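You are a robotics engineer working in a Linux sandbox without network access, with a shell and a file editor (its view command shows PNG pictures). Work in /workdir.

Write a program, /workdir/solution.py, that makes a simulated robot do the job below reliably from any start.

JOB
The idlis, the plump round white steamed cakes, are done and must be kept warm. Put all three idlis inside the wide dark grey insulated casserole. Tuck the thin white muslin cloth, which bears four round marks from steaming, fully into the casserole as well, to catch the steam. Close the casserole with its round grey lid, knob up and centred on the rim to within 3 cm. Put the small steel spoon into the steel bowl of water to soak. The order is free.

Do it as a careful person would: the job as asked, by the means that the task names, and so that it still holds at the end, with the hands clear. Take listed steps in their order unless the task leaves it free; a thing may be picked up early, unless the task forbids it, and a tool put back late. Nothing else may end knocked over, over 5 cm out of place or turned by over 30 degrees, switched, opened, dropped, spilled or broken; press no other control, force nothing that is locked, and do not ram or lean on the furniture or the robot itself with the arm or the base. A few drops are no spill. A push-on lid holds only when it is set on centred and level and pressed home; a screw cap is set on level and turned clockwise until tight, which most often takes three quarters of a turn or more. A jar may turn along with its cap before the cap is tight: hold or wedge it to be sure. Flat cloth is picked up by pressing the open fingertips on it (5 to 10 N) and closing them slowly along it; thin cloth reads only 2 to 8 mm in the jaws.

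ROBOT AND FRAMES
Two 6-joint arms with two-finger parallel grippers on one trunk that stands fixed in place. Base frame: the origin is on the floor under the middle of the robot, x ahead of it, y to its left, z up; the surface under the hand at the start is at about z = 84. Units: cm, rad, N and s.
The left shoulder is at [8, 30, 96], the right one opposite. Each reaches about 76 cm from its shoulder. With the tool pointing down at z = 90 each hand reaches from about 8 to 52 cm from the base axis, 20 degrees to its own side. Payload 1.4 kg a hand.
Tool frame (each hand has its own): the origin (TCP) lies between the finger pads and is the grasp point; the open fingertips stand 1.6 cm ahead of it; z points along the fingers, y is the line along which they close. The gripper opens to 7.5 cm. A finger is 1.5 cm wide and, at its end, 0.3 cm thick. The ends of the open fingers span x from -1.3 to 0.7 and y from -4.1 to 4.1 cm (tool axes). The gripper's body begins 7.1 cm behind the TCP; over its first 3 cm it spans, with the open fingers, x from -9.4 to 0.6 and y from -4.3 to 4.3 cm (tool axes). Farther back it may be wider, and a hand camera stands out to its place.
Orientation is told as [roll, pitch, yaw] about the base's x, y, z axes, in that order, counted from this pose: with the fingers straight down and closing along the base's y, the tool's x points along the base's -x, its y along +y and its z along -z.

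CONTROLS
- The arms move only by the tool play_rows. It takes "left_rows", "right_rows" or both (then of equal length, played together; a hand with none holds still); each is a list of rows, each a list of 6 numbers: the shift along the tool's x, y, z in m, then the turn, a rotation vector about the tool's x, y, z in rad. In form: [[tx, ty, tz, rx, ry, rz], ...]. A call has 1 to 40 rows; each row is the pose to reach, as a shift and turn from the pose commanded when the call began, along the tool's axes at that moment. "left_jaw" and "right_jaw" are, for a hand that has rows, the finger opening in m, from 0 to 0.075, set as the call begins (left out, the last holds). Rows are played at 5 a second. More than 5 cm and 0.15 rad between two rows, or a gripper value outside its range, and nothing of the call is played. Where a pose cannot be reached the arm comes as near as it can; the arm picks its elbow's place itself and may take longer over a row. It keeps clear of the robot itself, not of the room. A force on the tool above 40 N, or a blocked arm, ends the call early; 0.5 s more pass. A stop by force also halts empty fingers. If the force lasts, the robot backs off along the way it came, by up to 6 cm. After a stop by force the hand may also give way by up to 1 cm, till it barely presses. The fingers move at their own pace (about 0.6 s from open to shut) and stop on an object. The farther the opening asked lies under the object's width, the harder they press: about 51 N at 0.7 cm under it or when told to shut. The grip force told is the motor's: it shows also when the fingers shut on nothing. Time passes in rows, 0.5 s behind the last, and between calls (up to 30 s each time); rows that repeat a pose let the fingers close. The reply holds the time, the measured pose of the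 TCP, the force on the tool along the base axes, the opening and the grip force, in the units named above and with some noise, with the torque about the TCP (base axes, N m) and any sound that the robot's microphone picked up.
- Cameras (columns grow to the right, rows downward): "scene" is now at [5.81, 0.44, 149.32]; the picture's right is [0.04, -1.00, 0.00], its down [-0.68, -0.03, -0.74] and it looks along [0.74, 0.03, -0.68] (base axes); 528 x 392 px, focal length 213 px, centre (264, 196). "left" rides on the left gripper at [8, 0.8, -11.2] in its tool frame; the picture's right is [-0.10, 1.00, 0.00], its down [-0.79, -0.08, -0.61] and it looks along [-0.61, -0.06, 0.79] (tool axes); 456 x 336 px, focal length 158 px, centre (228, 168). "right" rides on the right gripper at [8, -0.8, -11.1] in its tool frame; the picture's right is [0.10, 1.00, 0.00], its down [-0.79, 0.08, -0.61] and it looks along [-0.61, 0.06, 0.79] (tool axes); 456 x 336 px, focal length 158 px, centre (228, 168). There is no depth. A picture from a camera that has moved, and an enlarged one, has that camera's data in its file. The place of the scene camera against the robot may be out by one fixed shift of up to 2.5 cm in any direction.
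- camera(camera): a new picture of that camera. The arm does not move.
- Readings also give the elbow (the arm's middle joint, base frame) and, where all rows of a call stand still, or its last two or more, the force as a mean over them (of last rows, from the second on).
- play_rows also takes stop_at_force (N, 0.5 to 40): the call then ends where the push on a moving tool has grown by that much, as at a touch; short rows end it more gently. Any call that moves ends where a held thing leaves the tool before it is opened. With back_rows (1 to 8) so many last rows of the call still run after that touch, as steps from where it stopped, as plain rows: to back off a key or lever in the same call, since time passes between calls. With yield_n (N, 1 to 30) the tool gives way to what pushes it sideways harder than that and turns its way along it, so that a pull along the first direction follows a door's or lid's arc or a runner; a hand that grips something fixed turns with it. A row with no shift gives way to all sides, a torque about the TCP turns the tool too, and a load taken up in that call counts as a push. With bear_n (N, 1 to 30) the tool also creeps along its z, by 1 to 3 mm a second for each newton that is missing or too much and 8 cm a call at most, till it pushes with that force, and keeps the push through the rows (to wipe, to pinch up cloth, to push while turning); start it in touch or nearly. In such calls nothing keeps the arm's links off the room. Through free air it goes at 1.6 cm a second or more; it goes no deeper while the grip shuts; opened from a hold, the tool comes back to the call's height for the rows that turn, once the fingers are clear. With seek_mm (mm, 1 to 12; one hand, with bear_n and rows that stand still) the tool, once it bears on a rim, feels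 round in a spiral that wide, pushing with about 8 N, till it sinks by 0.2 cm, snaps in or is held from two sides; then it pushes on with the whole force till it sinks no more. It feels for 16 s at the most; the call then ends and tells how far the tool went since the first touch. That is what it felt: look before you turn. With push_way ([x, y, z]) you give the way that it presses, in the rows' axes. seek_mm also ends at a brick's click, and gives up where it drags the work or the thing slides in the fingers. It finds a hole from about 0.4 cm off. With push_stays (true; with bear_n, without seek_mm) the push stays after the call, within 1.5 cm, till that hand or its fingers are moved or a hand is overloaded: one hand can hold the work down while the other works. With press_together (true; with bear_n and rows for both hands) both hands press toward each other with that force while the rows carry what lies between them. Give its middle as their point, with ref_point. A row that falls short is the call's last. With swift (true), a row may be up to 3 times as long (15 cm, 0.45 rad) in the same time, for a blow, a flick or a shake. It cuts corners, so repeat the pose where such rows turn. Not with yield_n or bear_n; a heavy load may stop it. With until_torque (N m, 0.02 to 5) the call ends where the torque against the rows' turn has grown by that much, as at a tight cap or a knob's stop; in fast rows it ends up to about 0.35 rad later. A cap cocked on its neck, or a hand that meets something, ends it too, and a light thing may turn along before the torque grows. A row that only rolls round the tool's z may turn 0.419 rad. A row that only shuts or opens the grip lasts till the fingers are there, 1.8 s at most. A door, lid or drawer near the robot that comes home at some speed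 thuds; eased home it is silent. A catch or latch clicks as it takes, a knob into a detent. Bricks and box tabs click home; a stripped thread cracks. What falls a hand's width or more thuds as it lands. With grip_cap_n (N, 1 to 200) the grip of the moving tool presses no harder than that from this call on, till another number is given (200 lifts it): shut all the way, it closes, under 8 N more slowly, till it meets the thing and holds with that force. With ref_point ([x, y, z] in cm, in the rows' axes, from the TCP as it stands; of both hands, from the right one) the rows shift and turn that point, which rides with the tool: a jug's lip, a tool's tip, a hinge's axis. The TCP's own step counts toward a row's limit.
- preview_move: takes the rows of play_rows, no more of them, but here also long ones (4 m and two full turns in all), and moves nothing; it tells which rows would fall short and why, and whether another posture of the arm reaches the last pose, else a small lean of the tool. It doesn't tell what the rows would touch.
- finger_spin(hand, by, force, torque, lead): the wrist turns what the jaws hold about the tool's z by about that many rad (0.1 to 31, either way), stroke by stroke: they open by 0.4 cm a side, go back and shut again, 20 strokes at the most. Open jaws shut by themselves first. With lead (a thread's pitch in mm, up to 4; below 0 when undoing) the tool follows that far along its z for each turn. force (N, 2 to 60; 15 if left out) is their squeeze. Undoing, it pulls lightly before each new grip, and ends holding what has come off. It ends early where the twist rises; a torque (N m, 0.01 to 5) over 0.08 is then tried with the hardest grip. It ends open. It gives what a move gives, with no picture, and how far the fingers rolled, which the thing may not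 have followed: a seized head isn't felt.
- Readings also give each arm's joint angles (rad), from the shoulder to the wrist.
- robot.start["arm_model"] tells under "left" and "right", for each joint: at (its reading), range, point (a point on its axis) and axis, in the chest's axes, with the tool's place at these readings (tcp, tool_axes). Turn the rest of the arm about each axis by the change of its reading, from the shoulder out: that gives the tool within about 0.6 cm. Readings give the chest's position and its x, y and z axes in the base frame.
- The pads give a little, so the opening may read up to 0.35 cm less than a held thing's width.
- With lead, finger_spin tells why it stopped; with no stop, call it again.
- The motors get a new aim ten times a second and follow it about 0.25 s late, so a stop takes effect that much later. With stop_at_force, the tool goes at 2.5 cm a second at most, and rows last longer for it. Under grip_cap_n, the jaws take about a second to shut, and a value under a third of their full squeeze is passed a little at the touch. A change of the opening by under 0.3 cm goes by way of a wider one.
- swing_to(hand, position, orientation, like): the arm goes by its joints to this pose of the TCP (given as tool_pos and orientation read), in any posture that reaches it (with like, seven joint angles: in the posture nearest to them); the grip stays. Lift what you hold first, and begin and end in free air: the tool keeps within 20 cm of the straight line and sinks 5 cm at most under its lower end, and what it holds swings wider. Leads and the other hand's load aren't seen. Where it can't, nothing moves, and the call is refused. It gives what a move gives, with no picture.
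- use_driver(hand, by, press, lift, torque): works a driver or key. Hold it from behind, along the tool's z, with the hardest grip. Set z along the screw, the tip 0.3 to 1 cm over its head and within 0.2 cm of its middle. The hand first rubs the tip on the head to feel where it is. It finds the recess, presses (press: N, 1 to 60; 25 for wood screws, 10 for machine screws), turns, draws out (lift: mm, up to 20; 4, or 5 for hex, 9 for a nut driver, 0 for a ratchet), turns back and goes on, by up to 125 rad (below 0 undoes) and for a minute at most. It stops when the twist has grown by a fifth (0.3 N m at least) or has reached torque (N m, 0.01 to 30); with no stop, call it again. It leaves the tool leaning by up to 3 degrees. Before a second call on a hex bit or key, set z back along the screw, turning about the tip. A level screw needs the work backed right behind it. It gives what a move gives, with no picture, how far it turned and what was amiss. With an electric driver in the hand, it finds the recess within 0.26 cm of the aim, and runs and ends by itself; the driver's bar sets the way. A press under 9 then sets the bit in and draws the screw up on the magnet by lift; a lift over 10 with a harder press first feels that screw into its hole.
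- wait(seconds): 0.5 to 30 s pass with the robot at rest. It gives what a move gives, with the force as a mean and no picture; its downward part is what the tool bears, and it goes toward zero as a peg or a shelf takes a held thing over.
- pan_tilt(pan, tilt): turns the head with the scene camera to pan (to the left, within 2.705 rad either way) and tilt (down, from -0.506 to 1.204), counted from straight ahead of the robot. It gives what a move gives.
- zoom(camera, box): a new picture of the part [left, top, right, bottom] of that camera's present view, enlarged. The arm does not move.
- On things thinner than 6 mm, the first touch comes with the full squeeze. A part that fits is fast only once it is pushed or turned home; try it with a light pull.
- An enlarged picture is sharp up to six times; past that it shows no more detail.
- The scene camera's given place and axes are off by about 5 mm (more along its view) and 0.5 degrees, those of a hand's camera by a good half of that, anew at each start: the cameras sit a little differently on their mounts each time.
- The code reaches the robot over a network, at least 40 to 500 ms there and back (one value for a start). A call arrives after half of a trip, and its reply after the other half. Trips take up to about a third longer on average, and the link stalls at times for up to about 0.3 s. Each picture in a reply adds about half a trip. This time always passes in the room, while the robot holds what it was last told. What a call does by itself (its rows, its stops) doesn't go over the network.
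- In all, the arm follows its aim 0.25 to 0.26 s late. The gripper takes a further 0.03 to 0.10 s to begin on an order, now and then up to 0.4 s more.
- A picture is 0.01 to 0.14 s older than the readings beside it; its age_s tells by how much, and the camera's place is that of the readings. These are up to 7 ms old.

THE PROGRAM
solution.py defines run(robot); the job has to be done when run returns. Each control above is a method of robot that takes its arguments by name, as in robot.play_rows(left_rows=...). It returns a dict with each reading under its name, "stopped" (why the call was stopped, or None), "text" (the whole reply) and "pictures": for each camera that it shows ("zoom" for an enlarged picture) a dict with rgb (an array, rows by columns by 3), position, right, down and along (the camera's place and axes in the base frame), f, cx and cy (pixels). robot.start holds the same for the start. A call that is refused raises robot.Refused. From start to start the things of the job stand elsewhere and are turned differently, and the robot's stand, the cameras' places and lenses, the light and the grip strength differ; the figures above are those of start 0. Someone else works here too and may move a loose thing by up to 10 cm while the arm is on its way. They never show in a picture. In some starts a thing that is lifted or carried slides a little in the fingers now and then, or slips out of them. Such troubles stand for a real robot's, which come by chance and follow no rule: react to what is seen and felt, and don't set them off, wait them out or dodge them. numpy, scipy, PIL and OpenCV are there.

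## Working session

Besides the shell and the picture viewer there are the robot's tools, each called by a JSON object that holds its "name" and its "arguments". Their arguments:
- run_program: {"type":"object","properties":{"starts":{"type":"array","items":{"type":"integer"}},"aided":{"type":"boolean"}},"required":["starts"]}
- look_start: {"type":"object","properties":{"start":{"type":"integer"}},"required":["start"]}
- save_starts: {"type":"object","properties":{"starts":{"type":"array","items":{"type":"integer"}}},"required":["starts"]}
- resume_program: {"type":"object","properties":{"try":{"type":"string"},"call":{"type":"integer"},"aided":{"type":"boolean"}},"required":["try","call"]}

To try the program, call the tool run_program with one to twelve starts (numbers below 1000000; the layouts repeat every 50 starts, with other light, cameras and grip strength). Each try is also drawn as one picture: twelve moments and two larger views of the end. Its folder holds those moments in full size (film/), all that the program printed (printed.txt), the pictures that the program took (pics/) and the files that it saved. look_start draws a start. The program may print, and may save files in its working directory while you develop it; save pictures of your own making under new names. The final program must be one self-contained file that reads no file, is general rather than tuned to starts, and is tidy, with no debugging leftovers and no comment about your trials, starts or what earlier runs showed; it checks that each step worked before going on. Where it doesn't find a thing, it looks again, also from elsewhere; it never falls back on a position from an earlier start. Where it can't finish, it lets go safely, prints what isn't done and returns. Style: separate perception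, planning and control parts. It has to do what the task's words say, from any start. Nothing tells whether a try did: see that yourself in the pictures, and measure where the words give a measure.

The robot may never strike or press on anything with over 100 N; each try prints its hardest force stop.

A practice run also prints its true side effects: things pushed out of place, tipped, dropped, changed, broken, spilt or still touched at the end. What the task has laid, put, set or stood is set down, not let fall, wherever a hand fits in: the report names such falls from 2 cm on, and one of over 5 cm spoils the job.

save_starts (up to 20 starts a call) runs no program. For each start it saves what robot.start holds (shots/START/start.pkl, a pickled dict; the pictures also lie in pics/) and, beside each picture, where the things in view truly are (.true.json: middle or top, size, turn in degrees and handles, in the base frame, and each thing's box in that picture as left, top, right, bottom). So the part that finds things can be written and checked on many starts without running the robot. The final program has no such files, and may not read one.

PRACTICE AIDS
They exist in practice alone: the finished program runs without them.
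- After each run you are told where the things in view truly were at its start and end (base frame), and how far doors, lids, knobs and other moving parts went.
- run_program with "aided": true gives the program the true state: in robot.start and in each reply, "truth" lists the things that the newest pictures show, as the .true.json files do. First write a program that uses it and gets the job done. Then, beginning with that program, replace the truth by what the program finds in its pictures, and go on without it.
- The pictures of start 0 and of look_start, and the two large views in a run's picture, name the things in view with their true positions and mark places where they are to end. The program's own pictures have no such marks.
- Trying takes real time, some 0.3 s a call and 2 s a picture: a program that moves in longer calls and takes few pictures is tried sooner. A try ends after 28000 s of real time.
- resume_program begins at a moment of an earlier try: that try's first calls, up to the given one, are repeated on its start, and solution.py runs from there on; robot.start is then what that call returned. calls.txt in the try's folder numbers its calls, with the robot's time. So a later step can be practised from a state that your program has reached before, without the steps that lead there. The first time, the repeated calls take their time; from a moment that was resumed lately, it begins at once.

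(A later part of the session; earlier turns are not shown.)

```bash
cd /workdir/dev && cat build.sh && wc -l p*.py dbg.py && cat p1_common.py p2_perception.py
```

```text
#!/bin/bash
cd /workdir/dev; cat p1_common.py p2_perception.py p3_planning.py p4_control.py p5_task.py ${1:-p6_main.py} dbg.py > ../solution.py; python3 -m py_compile ../solution.py
    76 p1_common.py
   730 p2_perception.py
   517 p3_planning.py
   179 p4_control.py
   444 p5_task.py
     4 p6_main.py
    37 dbg.py
  1987 total
"""Keep the idlis warm: idlis and muslin into the casserole, lid on, spoon into the water.

The head camera maps the mottled counter top. Matching each hand picture against that map
gives the true pose of the hand, which the motor readings only roughly tell. Lengths are in
cm, angles in rad, forces in N, all in the base frame unless said otherwise.
"""
import copy
from dataclasses import dataclass

import cv2
import numpy as np
from scipy import ndimage
from scipy.optimize import least_squares
from scipy.signal import fftconvolve
from scipy.spatial import ConvexHull
from scipy.spatial.transform import Rotation

COUNTER_Z = 84.0

CASSEROLE_RADIUS, CASSEROLE_INNER, CASSEROLE_LIP = 14.35, 12.2, 13.93
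CASSEROLE_FLOOR_Z, CASSEROLE_SEAT_Z, CASSEROLE_TOP_Z = 85.2, 94.3, 95.0
LID_RADIUS, LID_EDGE_HEIGHT, LID_HEIGHT, KNOB_RADIUS = 13.55, 1.05, 5.9, 2.42
BOWL_RADIUS, BOWL_FLOOR_RADIUS, BOWL_FLOOR_Z, BOWL_TOP_Z = 8.1, 5.6, 84.4, 90.5
IDLI_RADIUS, IDLI_HALF_HEIGHT = 3.7, 1.3
SPOON_LENGTH, SPOON_HEIGHT = 18.9, 1.0

IDLI_COUNT = 3

JAW_OPEN = 7.5
SECTORS, SIGHT_SPAN = ((60.0, 30.0), (58.0, 0.0), (53.0, -30.0), (55.0, -70.0)), 30.0
TOOL_DOWN = np.diag([-1.0, 1.0, -1.0])
UP = np.array([0.0, 0.0, 1.0])


class Trouble(Exception):
    """A step did not work out; the message says how."""


class Unseen(Trouble):
    """A thing is not in the pictures."""


class Unreachable(Trouble):
    """No pose of the arm does what is asked."""


def rotation(vector):
    return Rotation.from_rotvec(vector).as_matrix()


def rotvec(matrix):
    return Rotation.from_matrix(matrix).as_rotvec()


def turn_z(angle):
    return rotation(np.multiply.outer(angle, UP))


def unit(v):
    v = np.asarray(v, float)
    return v / (np.linalg.norm(v, axis=-1, keepdims=True) + 1e-12)


def direction(angle):
    return np.stack([np.cos(angle), np.sin(angle)], -1)


def at_height(xy, z):
    xy = np.asarray(xy, float)[..., :2]
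    return np.concatenate([xy, np.broadcast_to(z, xy.shape[:-1])[..., None]], -1)


def apart(a, b):
    """Horizontal distance."""
    return np.linalg.norm(np.asarray(a)[..., :2] - np.asarray(b)[..., :2], axis=-1)


# --------------------------------------------------------------------------- perception

class View:
    """A picture with its pinhole camera."""

    def __init__(self, picture):
        self.rgb = np.ascontiguousarray(picture["rgb"], np.uint8)
        self.position = np.array(picture["position"], float)
        axes = np.array([picture["right"], picture["down"], picture["along"]], float).T
        self.axes = Rotation.from_matrix(axes).as_matrix()
        self.f = float(picture["f"])
        self.centre = np.array([picture["cx"], picture["cy"]], float) - 0.5
        self.clear = np.ones(self.rgb.shape[:2], np.uint8)

    def placed(self, position, axes):
        other = copy.copy(self)
        other.position, other.axes = position, axes
        return other

    def nudged(self, change):
        return self.placed(self.position + change[:3], rotation(change[3:]) @ self.axes)

    def depth(self, points):
        return (np.asarray(points, float) - self.position) @ self.axes[:, 2]

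    def project(self, points):
        local = (np.asarray(points, float) - self.position) @ self.axes
        return self.f * local[..., :2] / np.maximum(local[..., 2:], 0.05) + self.centre

    def rays(self, pixels):
        flat = (np.asarray(pixels, float) - self.centre) / self.f
        return np.concatenate([flat, np.ones_like(flat[..., :1])], -1) @ self.axes.T

    def on_plane(self, pixels, z):
        rays = self.rays(pixels)
        return self.position + rays * ((z - self.position[2]) / np.minimum(rays[..., 2:], -1e-3))

    def seen_on(self, points, z):
        """Where the lines of sight through these points meet the plane at height z."""
        rays = np.asarray(points, float) - self.position
        return self.position + rays * ((z - self.position[2]) / np.minimum(rays[..., 2:], -1e-3))

    def sample(self, points):
        """Colours at a two-dimensional array of points, and which of them are in clear view."""
        uv = self.project(points).astype(np.float32)
        colours = cv2.remap(self.rgb, uv[..., 0], uv[..., 1], cv2.INTER_LINEAR, borderMode=cv2.BORDER_REPLICATE)
        seen = cv2.remap(self.clear, uv[..., 0], uv[..., 1], cv2.INTER_NEAREST) > 0
        return colours.astype(np.float32), seen & (self.depth(points) > 1.0)

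    def hide(self, points):
        """Marks the outline of these points as blocked."""
        hull = cv2.convexHull(np.clip(self.project(points), -3000, 3000).astype(np.int32))
        cv2.fillConvexPoly(self.clear, hull, 0)

    def without(self, things):
        """A copy in which the things, given as point sets, are blocked."""
        other = copy.copy(self)
        other.clear = self.clear.copy()
        for points in things:
            if (self.depth(points) > 1.0).sum() > 2:
                other.hide(points[self.depth(points) > 1.0])
        return other


class Overhead:
    """A view resampled onto a horizontal plane; rows run along x and columns along y."""

    def __init__(self, view, low, high, z, cell, coarsest=0.6):
        self.origin, self.z, self.cell = np.array(low[:2], float), z, cell
        self.shape = tuple(np.round((np.array(high[:2]) - self.origin) / cell).astype(int))
        self.points = at_height(self.xy(np.stack(np.indices(self.shape), -1)), z)
        self.rgb, self.seen = view.sample(self.points)
        depth = np.maximum(view.depth(self.points), 0.1)
        self.grain = np.sqrt(depth ** 3 / max(view.position[2] - z, 0.1)) / view.f
        self.seen &= self.grain < coarsest
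        self.light = np.log(self.rgb.mean(-1) + 8.0)

    @classmethod
    def around(cls, view, centre, half, z, cell):
        return cls(view, np.array(centre[:2]) - half, np.array(centre[:2]) + half, z, cell)

    def xy(self, index):
        return self.origin + self.cell * np.asarray(index)

    def smooth(self, image, sigma, mask=None):
        weight = (self.seen if mask is None else mask).astype(np.float32)
        sigma = sigma / self.cell
        total = cv2.GaussianBlur(weight, (0, 0), sigma)
        return cv2.GaussianBlur(image.astype(np.float32) * weight, (0, 0), sigma) / (total + 1e-5)

    def green(self, sigma=0.3):
        log = np.log(self.rgb + 6.0)
        return self.smooth(log @ np.float32([-0.6, 1.0, -0.4]), sigma)

    def mottle(self, mask):
        """The fine pattern of the surface with light and contrast evened out."""
        detail = self.smooth(self.light, 0.2, mask) - self.smooth(self.light, 0.9, mask)
        return (mask * detail / np.sqrt(self.smooth(detail ** 2, 1.2, mask) + 1e-4)).astype(np.float32)

    def edges(self):
        """Edge field: the phase is twice the gradient's angle and the size saturates at 1."""
        field = 0
        for channel in (self.smooth(self.light, 0.15), 4.0 * self.green()):
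            gx, gy = np.gradient(channel, self.cell)
            field = field + (gx + 1j * gy) ** 2
        field = self.smooth(field.real, 0.15) + 1j * self.smooth(field.imag, 0.15)
        return field / (np.abs(field) + 0.08) * ndimage.binary_erosion(self.seen, iterations=2)

    def stencil(self, offsets, weights):
        """A kernel holding the weights at the given offsets from its middle."""
        half = int(np.abs(offsets).max() / self.cell) + 2
        kernel = np.zeros((2 * half + 1,) * 2, np.result_type(weights, float))
        index = np.round(offsets / self.cell).astype(int) + half
        np.add.at(kernel, (index[:, 0], index[:, 1]), weights)
        return kernel

    def correlate(self, image, offsets, weights):
        return fftconvolve(image, self.stencil(offsets, weights)[::-1, ::-1], mode="same").real

    def ring_match(self, radius):
        """For each cell, how well a circle about it follows edges."""
        angles = np.linspace(0, 2 * np.pi, 720, endpoint=False)
        offsets = radius * direction(angles)
        share = self.correlate(self.seen.astype(float), offsets, np.full(720, 1 / 720))
        return self.correlate(self.edges(), offsets, np.exp(-2j * angles) / 720) / np.maximum(share, 0.6)

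    def peaks(self, score, spacing, count):
        best = (score == ndimage.maximum_filter(score, int(2 * spacing / self.cell) + 1)) & (score > 0)
        index = np.argwhere(best)
        return [(self.xy(i), score[tuple(i)]) for i in index[np.argsort(-score[best])[:count]]]


class CounterMap:
    """The counter's mottled pattern seen from above, against which cameras are located."""

    LOW, HIGH, CELL = np.array([26.0, -118.0]), np.array([104.0, 70.0]), 0.2
    PATCH, FRONT_ROWS = 13, 90

    def __init__(self):
        self.forget()

    def forget(self):
        shape = tuple(np.round((self.HIGH - self.LOW) / self.CELL).astype(int))
        self.pattern = np.zeros(shape, np.float32)
        self.grain = np.full(shape, np.inf)
        self.front = 0

    def add(self, view, things=None):
        """Takes in a head picture. Things are point sets that hide the counter; without them colour decides."""
        top = Overhead(view, self.LOW, self.HIGH, COUNTER_Z, self.CELL)
        green = top.green(0.5)
        typical = np.median(green[top.seen])
        covered = (green < typical - (0.035 if things is None else 0.13)).astype(np.uint8)
        for points in things or []:
            index = (view.seen_on(points, COUNTER_Z)[:, 1::-1] - self.LOW[::-1]) / self.CELL
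            cv2.fillConvexPoly(covered, cv2.convexHull(index.astype(np.int32)), 1)
        bare = top.seen & ~ndimage.binary_dilation(covered, iterations=3)
        in_front = (top.seen & (green > typical - 0.035)).sum(1) < 0.3 * top.seen.sum(1)
        self.front = max(self.front, np.flatnonzero(np.r_[True, in_front[:self.FRONT_ROWS]])[-1] + 13)
        bare[:self.front] = False
        better = bare & (top.grain < self.grain)
        self.pattern[better], self.grain[better] = top.mottle(bare)[better], top.grain[better]

    def matches(self, view, search):
        """Pixels of the view and the counter points that they show."""
        top = Overhead(view, self.LOW, self.HIGH, COUNTER_Z, self.CELL, coarsest=0.45)
        h, s = self.PATCH, int(search / self.CELL)
        glaring = top.smooth(top.light, 0.3) > np.log(215.0)
        pattern = top.mottle(top.seen & ~glaring)
        usable = ndimage.uniform_filter(np.float32(top.seen & ~glaring), 2 * h + 1) > 0.8
        usable &= ndimage.uniform_filter(np.float32(np.isfinite(self.grain)), 2 * h + 1) > 0.7
        spots = np.argwhere(usable[::7, ::7]) * 7
        spots = spots[np.argsort(top.grain[tuple(spots.T)] * np.random.default_rng(0).uniform(0.4, 1, len(spots)))]
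        known = np.pad(self.pattern, h + s)
        pattern = np.pad(pattern, h)
        seen, true = [], []
        for i, j in spots[:260]:
            fit = cv2.matchTemplate(known[i:i + 2 * (h + s) + 1, j:j + 2 * (h + s) + 1],
                                    pattern[i:i + 2 * h + 1, j:j + 2 * h + 1], cv2.TM_CCOEFF_NORMED)
            a, b = np.unravel_index(fit.argmax(), fit.shape)
            if fit[a, b] > 0.45 and 0 < a < 2 * s and 0 < b < 2 * s and pointed(fit[a - 1:a + 2, b - 1:b + 2]):
                seen.append(top.xy([i, j]))
                true.append(top.xy([i + a - s + vertex(fit[a - 1:a + 2, b]), j + b - s + vertex(fit[a, b - 1:b + 2])]))
        seen, true = np.reshape(seen, (-1, 2)), np.reshape(true, (-1, 2))
        return view.project(at_height(seen, COUNTER_Z)), true

    def locate(self, view, shift=1.5, turn=0.06):
        """The view with its camera where the pattern says it is, or None. Shift and turn are the expected errors."""
        spread = np.repeat([shift, turn], 3)
        change = np.zeros(6)
        for search in (5.0, 1.6, 0.8):
            pixels, true = self.matches(view.nudged(change), search)
            if len(true) < 12:
                return None

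            def miss(c):
                return view.nudged(c).on_plane(pixels, COUNTER_Z)[:, :2] - true

            if search > 2:
                change = consensus(miss, spread)
            for scale in (3.0, 1.0):
                change = least_squares(lambda c: np.r_[miss(c).ravel() / 0.1, 2 * c / spread], change,
                                       loss="cauchy", f_scale=scale, x_scale=spread, max_nfev=12).x
        agreed = np.linalg.norm(miss(change), axis=1) < 0.2
        self.debug = (agreed.sum(), len(agreed))
        credible = 3.5 if agreed.sum() * agreed.mean() >= 35 else 0.6
        if agreed.sum() < 20 or agreed.mean() < 0.4 or np.abs(change / spread).max() > credible:
            return None
        return view.nudged(change)


def pointed(nine):
    """Whether the middle of three by three samples is a peak rather than a ridge."""
    twist = (nine[0, 0] + nine[2, 2] - nine[0, 2] - nine[2, 0]) / 4
    least, most = np.linalg.eigvalsh([[nine[1, 1] * 2 - nine[0, 1] - nine[2, 1], -twist],
                                      [-twist, nine[1, 1] * 2 - nine[1, 0] - nine[1, 2]]])
    return least > 0.12 * most


def vertex(three):
    """Offset of the top of the parabola through three samples."""
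    return 0.5 * (three[0] - three[2]) / min(three[0] - 2 * three[1] + three[2], -1e-6)


def consensus(miss, spread, trials=600):
    """The small camera change on which most matches agree, from random triples of them."""
    base = miss(np.zeros(6))
    slope = np.stack([(miss(step) - base) / 0.05 for step in np.diag(0.05 * spread)], -1)
    picks = np.random.default_rng(0).integers(len(base), size=(trials, 3))
    rows, right = slope[picks].reshape(trials, 6, 6), -base[picks].reshape(trials, 6, 1)
    transposed = rows.transpose(0, 2, 1)
    guesses = np.linalg.solve(transposed @ rows + 0.03 * np.eye(6), transposed @ right)[..., 0]
    left = np.linalg.norm(base + np.einsum("nik,tk->tni", slope, guesses), axis=-1)
    return guesses[np.exp(-(left / 0.4) ** 2).sum(1).argmax()] * spread


def radial_profiles(view, centre, z, radii, count=120):
    """Log brightness along rays from a centre, one ray to a row, and which rays are in clear view."""
    angles = np.linspace(0, 2 * np.pi, count, endpoint=False)
    points = np.asarray(centre)[:2] + direction(angles)[:, None] * radii[None, :, None]
    colours, seen = view.sample(at_height(points, z))
    return angles, colours, seen.all(1)


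def fit_circle(view, centre, z, radius, band, feature):
    """Centre, radius and support of the circle along which feature(colours, step) peaks."""
    size = radius
    for width in (band, band / 2):
        radii = np.arange(size - width, size + width, 0.04)
        angles, colours, seen = radial_profiles(view, centre, z, radii)
< truncated lines 339-537 >
...and camera sits from its told place; the view is in tool axes with the jaws open."""
    pixels = fingertip_pixels(view, view.project(FINGERTIPS))
    if pixels is None:
        return None
    fit = least_squares(lambda d: (view.placed(view.position + d, view.axes).project(FINGERTIPS) - pixels).ravel(),
                        np.zeros(3))
    return fit.x if np.linalg.norm(fit.x) < 1.0 and np.abs(fit.fun).max() < view.f / 120 else None


def measure_casserole(view, centre):
    """The measure functions give a ring's view, height, true radius and measured radius."""
    return view, CASSEROLE_TOP_Z, CASSEROLE_LIP, fit_lip(view, centre)[1]


def measure_bowl(view, centre):
    return view, BOWL_TOP_Z, BOWL_RADIUS, fit_circle(view, centre, BOWL_TOP_Z, BOWL_RADIUS, 0.5, darkening)[1]


def measure_lid(view, centre):
    z = COUNTER_Z + LID_EDGE_HEIGHT
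    return view, z, LID_RADIUS, fit_circle(view, centre, z, LID_RADIUS, 0.8, greening)[1]


def height_error(rings):
    """How much too high the head camera is told to be, from (view, z, true radius, measured radius) of rings."""
    errors = [(view.position[2] - z) * (1 - true / measured) for view, z, true, measured in rings]
    return float(np.clip(np.average(errors, weights=[ring[2] for ring in rings]), -3.0, 3.0))


def cylinder(centre, radius, low, high):
    """Points on the two rims of an upright cylinder."""
    ring = np.asarray(centre)[:2] + radius * direction(np.linspace(0, 2 * np.pi, 24, endpoint=False))
    return np.r_[at_height(ring, low), at_height(ring, high)]


def depth_within(patch, points):
    """How far inside the outline of a patch of points each of the given points lies."""
    faces = ConvexHull(patch).equations
    return -(np.asarray(points)[..., :2] @ faces[:, :2].T + faces[:, 2]).max(-1)


def pale_patches(view, near, span, least=0.55):
    """The large pale patches on the counter, each as the points covering it and how much it looks like muslin."""
    top = Overhead.around(view, near, span + 14, COUNTER_Z + 0.3, 0.25)
    if top.seen.sum() < 500:
        return []
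    light = top.smooth(top.light, 0.2)
    log = np.log(top.rgb + 6.0)
    blue = top.smooth(log[..., 2] - log[..., 0], 0.4)
    dark = top.seen & (light < np.percentile(light[top.seen], 25))
    even = ndimage.binary_opening(top.seen & (np.hypot(*np.gradient(light, top.cell)) < 0.3), iterations=2)
    bare = ndimage.binary_propagation(even & dark, mask=even)  # glare has no outline
    pale = top.seen & ~bare & (light > np.median(light[dark]) + 0.8) & (blue > np.median(blue[dark]) - 0.15)
    labels, count = ndimage.label(ndimage.binary_opening(ndimage.binary_fill_holes(pale), iterations=2))
    patches = []
    for label in range(1, count + 1):
        patch = labels == label
        points = top.points[patch][:, :2]
        if len(points) * top.cell ** 2 < 70.0 or apart(points.mean(0), near) > span:
            continue
        border = ndimage.binary_dilation(patch, iterations=5) & ~ndimage.binary_dilation(patch, iterations=2)
        outlined = np.mean((top.seen & (light < top.smooth(light, 1.0, patch) - 0.3))[border])
        rough = np.mean(np.abs(light - top.smooth(light, 0.8, patch))[patch])
        DEBUG.append(('pale', points.mean(0).round(1), len(points) * top.cell ** 2, round(outlined, 2), 'rough %.3f' % rough, (np.percentile(blue[patch], [25, 75]) - np.median(blue[dark])).round(2)))
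        if outlined > least:
            patches.append((points, np.percentile(blue[patch], 75) - 2 * rough + min(len(points) * top.cell ** 2, 200) / 1000))
    return patches


class Mouth:
    """What a view shows in the plane of a vessel's rim, kept to tell later what has come into it or onto it."""

    def __init__(self, view, centre, inner, outer, z):
        top = Overhead.around(view, centre, round(outer) + 1.0, z, 0.2)
        self.view, self.centre, self.z = view, centre, z
        self.offsets = top.points[..., :2] - centre
        self.inside = top.seen & (np.linalg.norm(self.offsets, axis=-1) < inner - 0.3)
        self.colour = np.stack([top.smooth(np.log(top.rgb[..., c] + 20.0), 0.15) for c in range(3)], -1)
        self.angles, colours, self.rim_seen = radial_profiles(view, centre, z, np.linspace(inner + 0.1, outer, 24), 72)
        self.rim = np.log(colours.mean(-1) + 20.0).mean(1)
        self.light = np.log(view.rgb.mean(-1) + 20.0).mean()

    def arrival(self, before, z):
        """The offset from the vessel's middle of what has come to lie in it at height z, or None."""
        drift = 1.2 * (self.light - before.light)
        change = np.maximum(self.colour - ndimage.maximum_filter(before.colour, (5, 5, 1)) - max(drift, 0),
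                            ndimage.minimum_filter(before.colour, (5, 5, 1)) + min(drift, 0) - self.colour).max(-1)
        cells = self.offsets[ndimage.binary_opening(change > 0.07) & self.inside & before.inside]
        DEBUG.append(('arrival', round(len(cells) * 0.04, 1), 'drift', drift))
        if len(cells) < 40:
            return None
        return self.view.seen_on(at_height(self.centre + np.median(cells, axis=0), self.z), z)[:2] - self.centre

    def draped(self, before):
        """The bearing at which something pale has come to lie on the rim, or None."""
        gain = self.rim - before.rim
        gain = ndimage.uniform_filter1d((gain - np.median(gain)) * (self.rim_seen & before.rim_seen), 3, mode="wrap")
        DEBUG.append(('draped', float(gain.max())))
        if gain.max() < 0.33:
            return None
        return self.angles[ndimage.uniform_filter1d(gain, 5, mode="wrap").argmax()]


def foot_unchanged(view, earlier, centre):
    """Whether the casserole's steel foot, which shows even when the rim is covered, is where it was earlier."""
    toward = earlier.position[:2] - centre
    rays = direction(np.arctan2(toward[1], toward[0]) + np.linspace(-1.0, 1.0, 60))
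    points = at_height(centre + rays[:, None] * np.arange(12.0, 15.0, 0.06)[None, :, None], COUNTER_Z + 1.0)
    details, seen = [], True
    for colours, in_view in (view.sample(points), earlier.sample(points)):
        light = np.log(colours.mean(-1) + 20.0)
        details.append(ndimage.gaussian_filter1d(light, 2.5, axis=1, order=1, mode="nearest"))
        seen = seen & ndimage.binary_erosion(in_view, np.ones((1, 9)), border_value=1)
    a, b = (detail[seen] for detail in details)
    likeness = a @ b / (np.linalg.norm(a) * np.linalg.norm(b) + 1e-9)
    DEBUG.append(('foot', float(likeness)))
    return likeness > 0.55


def hand_outline(opening):
    """Point sets in tool axes whose outlines cover the hand in its own camera's picture."""
    half = opening / 2
    finger = np.array([[0.8, -0.1, 1.8], [0.8, 0.5, 1.8], [-1.2, -0.1, 1.8], [0.8, -0.1, -7.0], [0.8, 2.7, -4.0],
                       [0.8, 2.7, -7.0], [-9.8, -0.1, -3.9], [-9.8, 2.7, -3.9]]) + [0, half, 0]
    body = np.array([[x, y, z] for x in (-9.8, 0.9) for y in (-6.4, 6.4) for z in (-4.6, -16.0)])
    return finger, finger * [1, -1, 1], body


def place_of(thing):
    return np.atleast_2d(getattr(thing, "centre", thing)).mean(0)


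def first(*options):
    return next((option for option in options if option is not None), None)


def facing(sights, place):
    """Of a list of (view, middle of its area), the view that shows a place best."""
    return min(sights, key=lambda sight: apart(sight[1], place))[0]


def search(finder, sights):
    """The first find in a list of (view, middle of its area), measured again in the view that faces it best."""
    for view, middle in sights:
        found = finder(view, middle, SIGHT_SPAN)
        if found is not None:
            best = facing(sights, place_of(found))
            better = None if best is view else finder(best, place_of(found), 3.0)
            return found if better is None else better
    return None


class Scene:
    """Where the things of the job were last seen."""

    def __init__(self):
        self.casserole = self.casserole_view = self.bowl = self.lid = self.spoon = self.cloth = None
        self.lid_foot, self.lid_seen = COUNTER_Z, False
        self.idlis, self.stowed, self.clutter, self.sights = [], [], None, []

    def solids(self):
        """Point sets around the casserole, the lid and the bowl."""
        shapes = [(self.casserole, CASSEROLE_RADIUS + 0.3, COUNTER_Z, CASSEROLE_TOP_Z),
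                  (self.bowl, BOWL_RADIUS + 0.3, COUNTER_Z, BOWL_TOP_Z),
                  (self.lid, LID_RADIUS + 0.2, self.lid_foot, self.lid_foot + 1.4),
                  (self.lid, KNOB_RADIUS + 0.5, self.lid_foot, self.lid_foot + LID_HEIGHT)]
        return [cylinder(*shape) for shape in shapes if shape[0] is not None]

    def things(self):
        """Point sets around everything that is known to cover the counter."""
        things = self.solids() + [cylinder(idli.centre, IDLI_RADIUS + 0.6, COUNTER_Z, COUNTER_Z + 2) for idli in self.idlis]
        return things + [at_height(patch, COUNTER_Z + 0.3) for patch in [self.cloth] + self.clutter if patch is not None]

    def update(self, sights):
        """Finds things anew in sights that run from the left of the counter to its right."""
        self.sights = sights
        known, found = self.casserole, search(find_casserole, sights[::-1])
        self.casserole = first(found, known)
        self.find_lid(sights[::-1])
        if self.lid_foot == CASSEROLE_SEAT_Z and known is not None and self.casserole_stands(self.head_sight(known), known):
            self.casserole = known  # the lid's edge is easily taken for the rim
        elif found is not None:
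            self.casserole_view = self.head_sight(found)
        self.bowl = first(search(find_bowl, sights), self.bowl)
        self.find_cloth(self.uncovered(self.solids()))
        self.idlis = []
        seen = [(apart(idli.centre, middle), idli) for view, middle in self.uncovered(self.things())
                for idli in find_idlis(view, middle, SIGHT_SPAN)]
        for _, idli in sorted(seen, key=lambda pair: pair[0]):
            if all(apart(idli.centre, other.centre) > 4 for other in self.idlis):
                self.idlis.append(idli)
        DEBUG.append(('scene', 'cas', self.casserole, 'lid', self.lid, self.lid_foot, self.lid_seen, 'bowl', self.bowl, 'idli', np.round([i.centre for i in self.idlis], 1).tolist(), 'cloth', None if self.cloth is None else self.cloth.mean(0)))

    def head_sight(self, place):
        return facing(self.sights[:len(SECTORS)], place)

    def casserole_stands(self, view, place):
        return foot_unchanged(view, self.casserole_view, place)

    def uncovered(self, things):
        return [(view.without(things), middle) for view, middle in self.sights]

    def find_spoon(self):
        """Looks for the spoon on the left hand's side of the counter."""
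        self.spoon = search(find_spoon, [sight for sight in self.uncovered(self.things()) if sight[1][1] > -15])

    def find_lid(self, sights):
        """Looks for the lid on the counter and then on the casserole. Unseen, it stays where it was."""
        vessel = [] if self.casserole is None else [cylinder(self.casserole, CASSEROLE_RADIUS, COUNTER_Z, CASSEROLE_TOP_Z)]
        lid, foot = search(find_knob, [(view.without(vessel), middle) for view, middle in sights]), COUNTER_Z
        if lid is None and vessel:
            foot = CASSEROLE_SEAT_Z
            lid = find_knob(facing(sights, self.casserole), self.casserole, 10.0, foot, 1.6)
        self.lid_seen = lid is not None
        if self.lid_seen:
            self.lid, self.lid_foot = lid, foot

    def closed(self, tolerance):
        return self.lid_seen and self.lid_foot == CASSEROLE_SEAT_Z and apart(self.lid, self.casserole) < tolerance

    def casserole_mouth(self):
        return Mouth(self.head_sight(self.casserole), self.casserole, CASSEROLE_INNER, CASSEROLE_RADIUS, CASSEROLE_TOP_Z)

    def bowl_mouth(self):
        return Mouth(self.head_sight(self.bowl), self.bowl, BOWL_RADIUS - 0.6, BOWL_RADIUS, BOWL_TOP_Z)

    def find_cloth(self, sights):
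        """The cloth is the likeliest pale patch; the others at the first look are the kitchen's steelware."""
        patches = [patch for view, middle in sights for patch in pale_patches(view, middle, SIGHT_SPAN)]
        patches = [patch for patch in patches if all(apart(place_of(patch[0]), place_of(c)) > 8 for c in self.clutter or [])]
        self.cloth = None
        if patches:
            likeliest = place_of(max(patches, key=lambda patch: patch[1])[0])
            self.cloth = max((points for points, _ in patches if apart(place_of(points), likeliest) < 10), key=len)
        if self.clutter is None:
            self.clutter = [points for points, _ in patches if apart(place_of(points), likeliest) >= 10]

    def spot_idli(self, view, idli):
        """The spot methods update a thing from a close picture and tell how far it has moved, or None if unseen."""
        others = [other for other in self.idlis if other is not idli]
        seen = [found for found in find_idlis(view.without(self.solids()), idli.centre, 13.0)
                if all(apart(found.centre, other.centre) > 3.5 for other in others)]
        if not seen:
            return None
        found = min(seen, key=lambda f: apart(f.centre, idli.centre))
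        moved = apart(found.centre, idli.centre)
        earlier = idli.outline + (found.centre - idli.centre) * (moved > 1.5)
        hidden = apart(earlier[:, None], found.outline).min(1) > 1.3
        idli.centre, idli.outline = found.centre, np.r_[found.outline, earlier[hidden]]
        return moved

    def spot_casserole(self, view):
        """This one takes a head picture."""
        if self.casserole_stands(view, self.casserole):
            return 0.0
        moved = self.spot("casserole", find_casserole(view, self.casserole, 13.0, 0.4))
        if moved is not None:
            self.casserole_view = view
        return moved

    def spot_cloth(self, view):
        """From close by only a part of the cloth shows, so it counts as moved only if that lies outside its outline."""
        patches = pale_patches(view.without(self.solids()), place_of(self.cloth), 16.0, 0.2)
        if not patches:
            middle = view.sample(at_height(self.cloth[None, ::20], COUNTER_Z))
            return 0.0 if middle[1].any() and np.median(middle[0][middle[1]]) > 110 else None
        seen = max((points for points, _ in patches), key=len)
        stray = np.mean(depth_within(self.cloth, seen) < -1.5)
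        DEBUG.append(('cloth stray', stray, len(seen) / len(self.cloth)))
        return self.spot("cloth", seen) if stray > 0.08 else 0.0

    def spot(self, name, found, noise=0.0):
        if found is None:
            DEBUG.append(('unseen', name))
            return None
        moved = apart(place_of(found), place_of(getattr(self, name)))
        DEBUG.append(('spot', name, place_of(found), 'moved', moved))
        if moved < noise:
            return 0.0
        setattr(self, name, found)
        return moved
```

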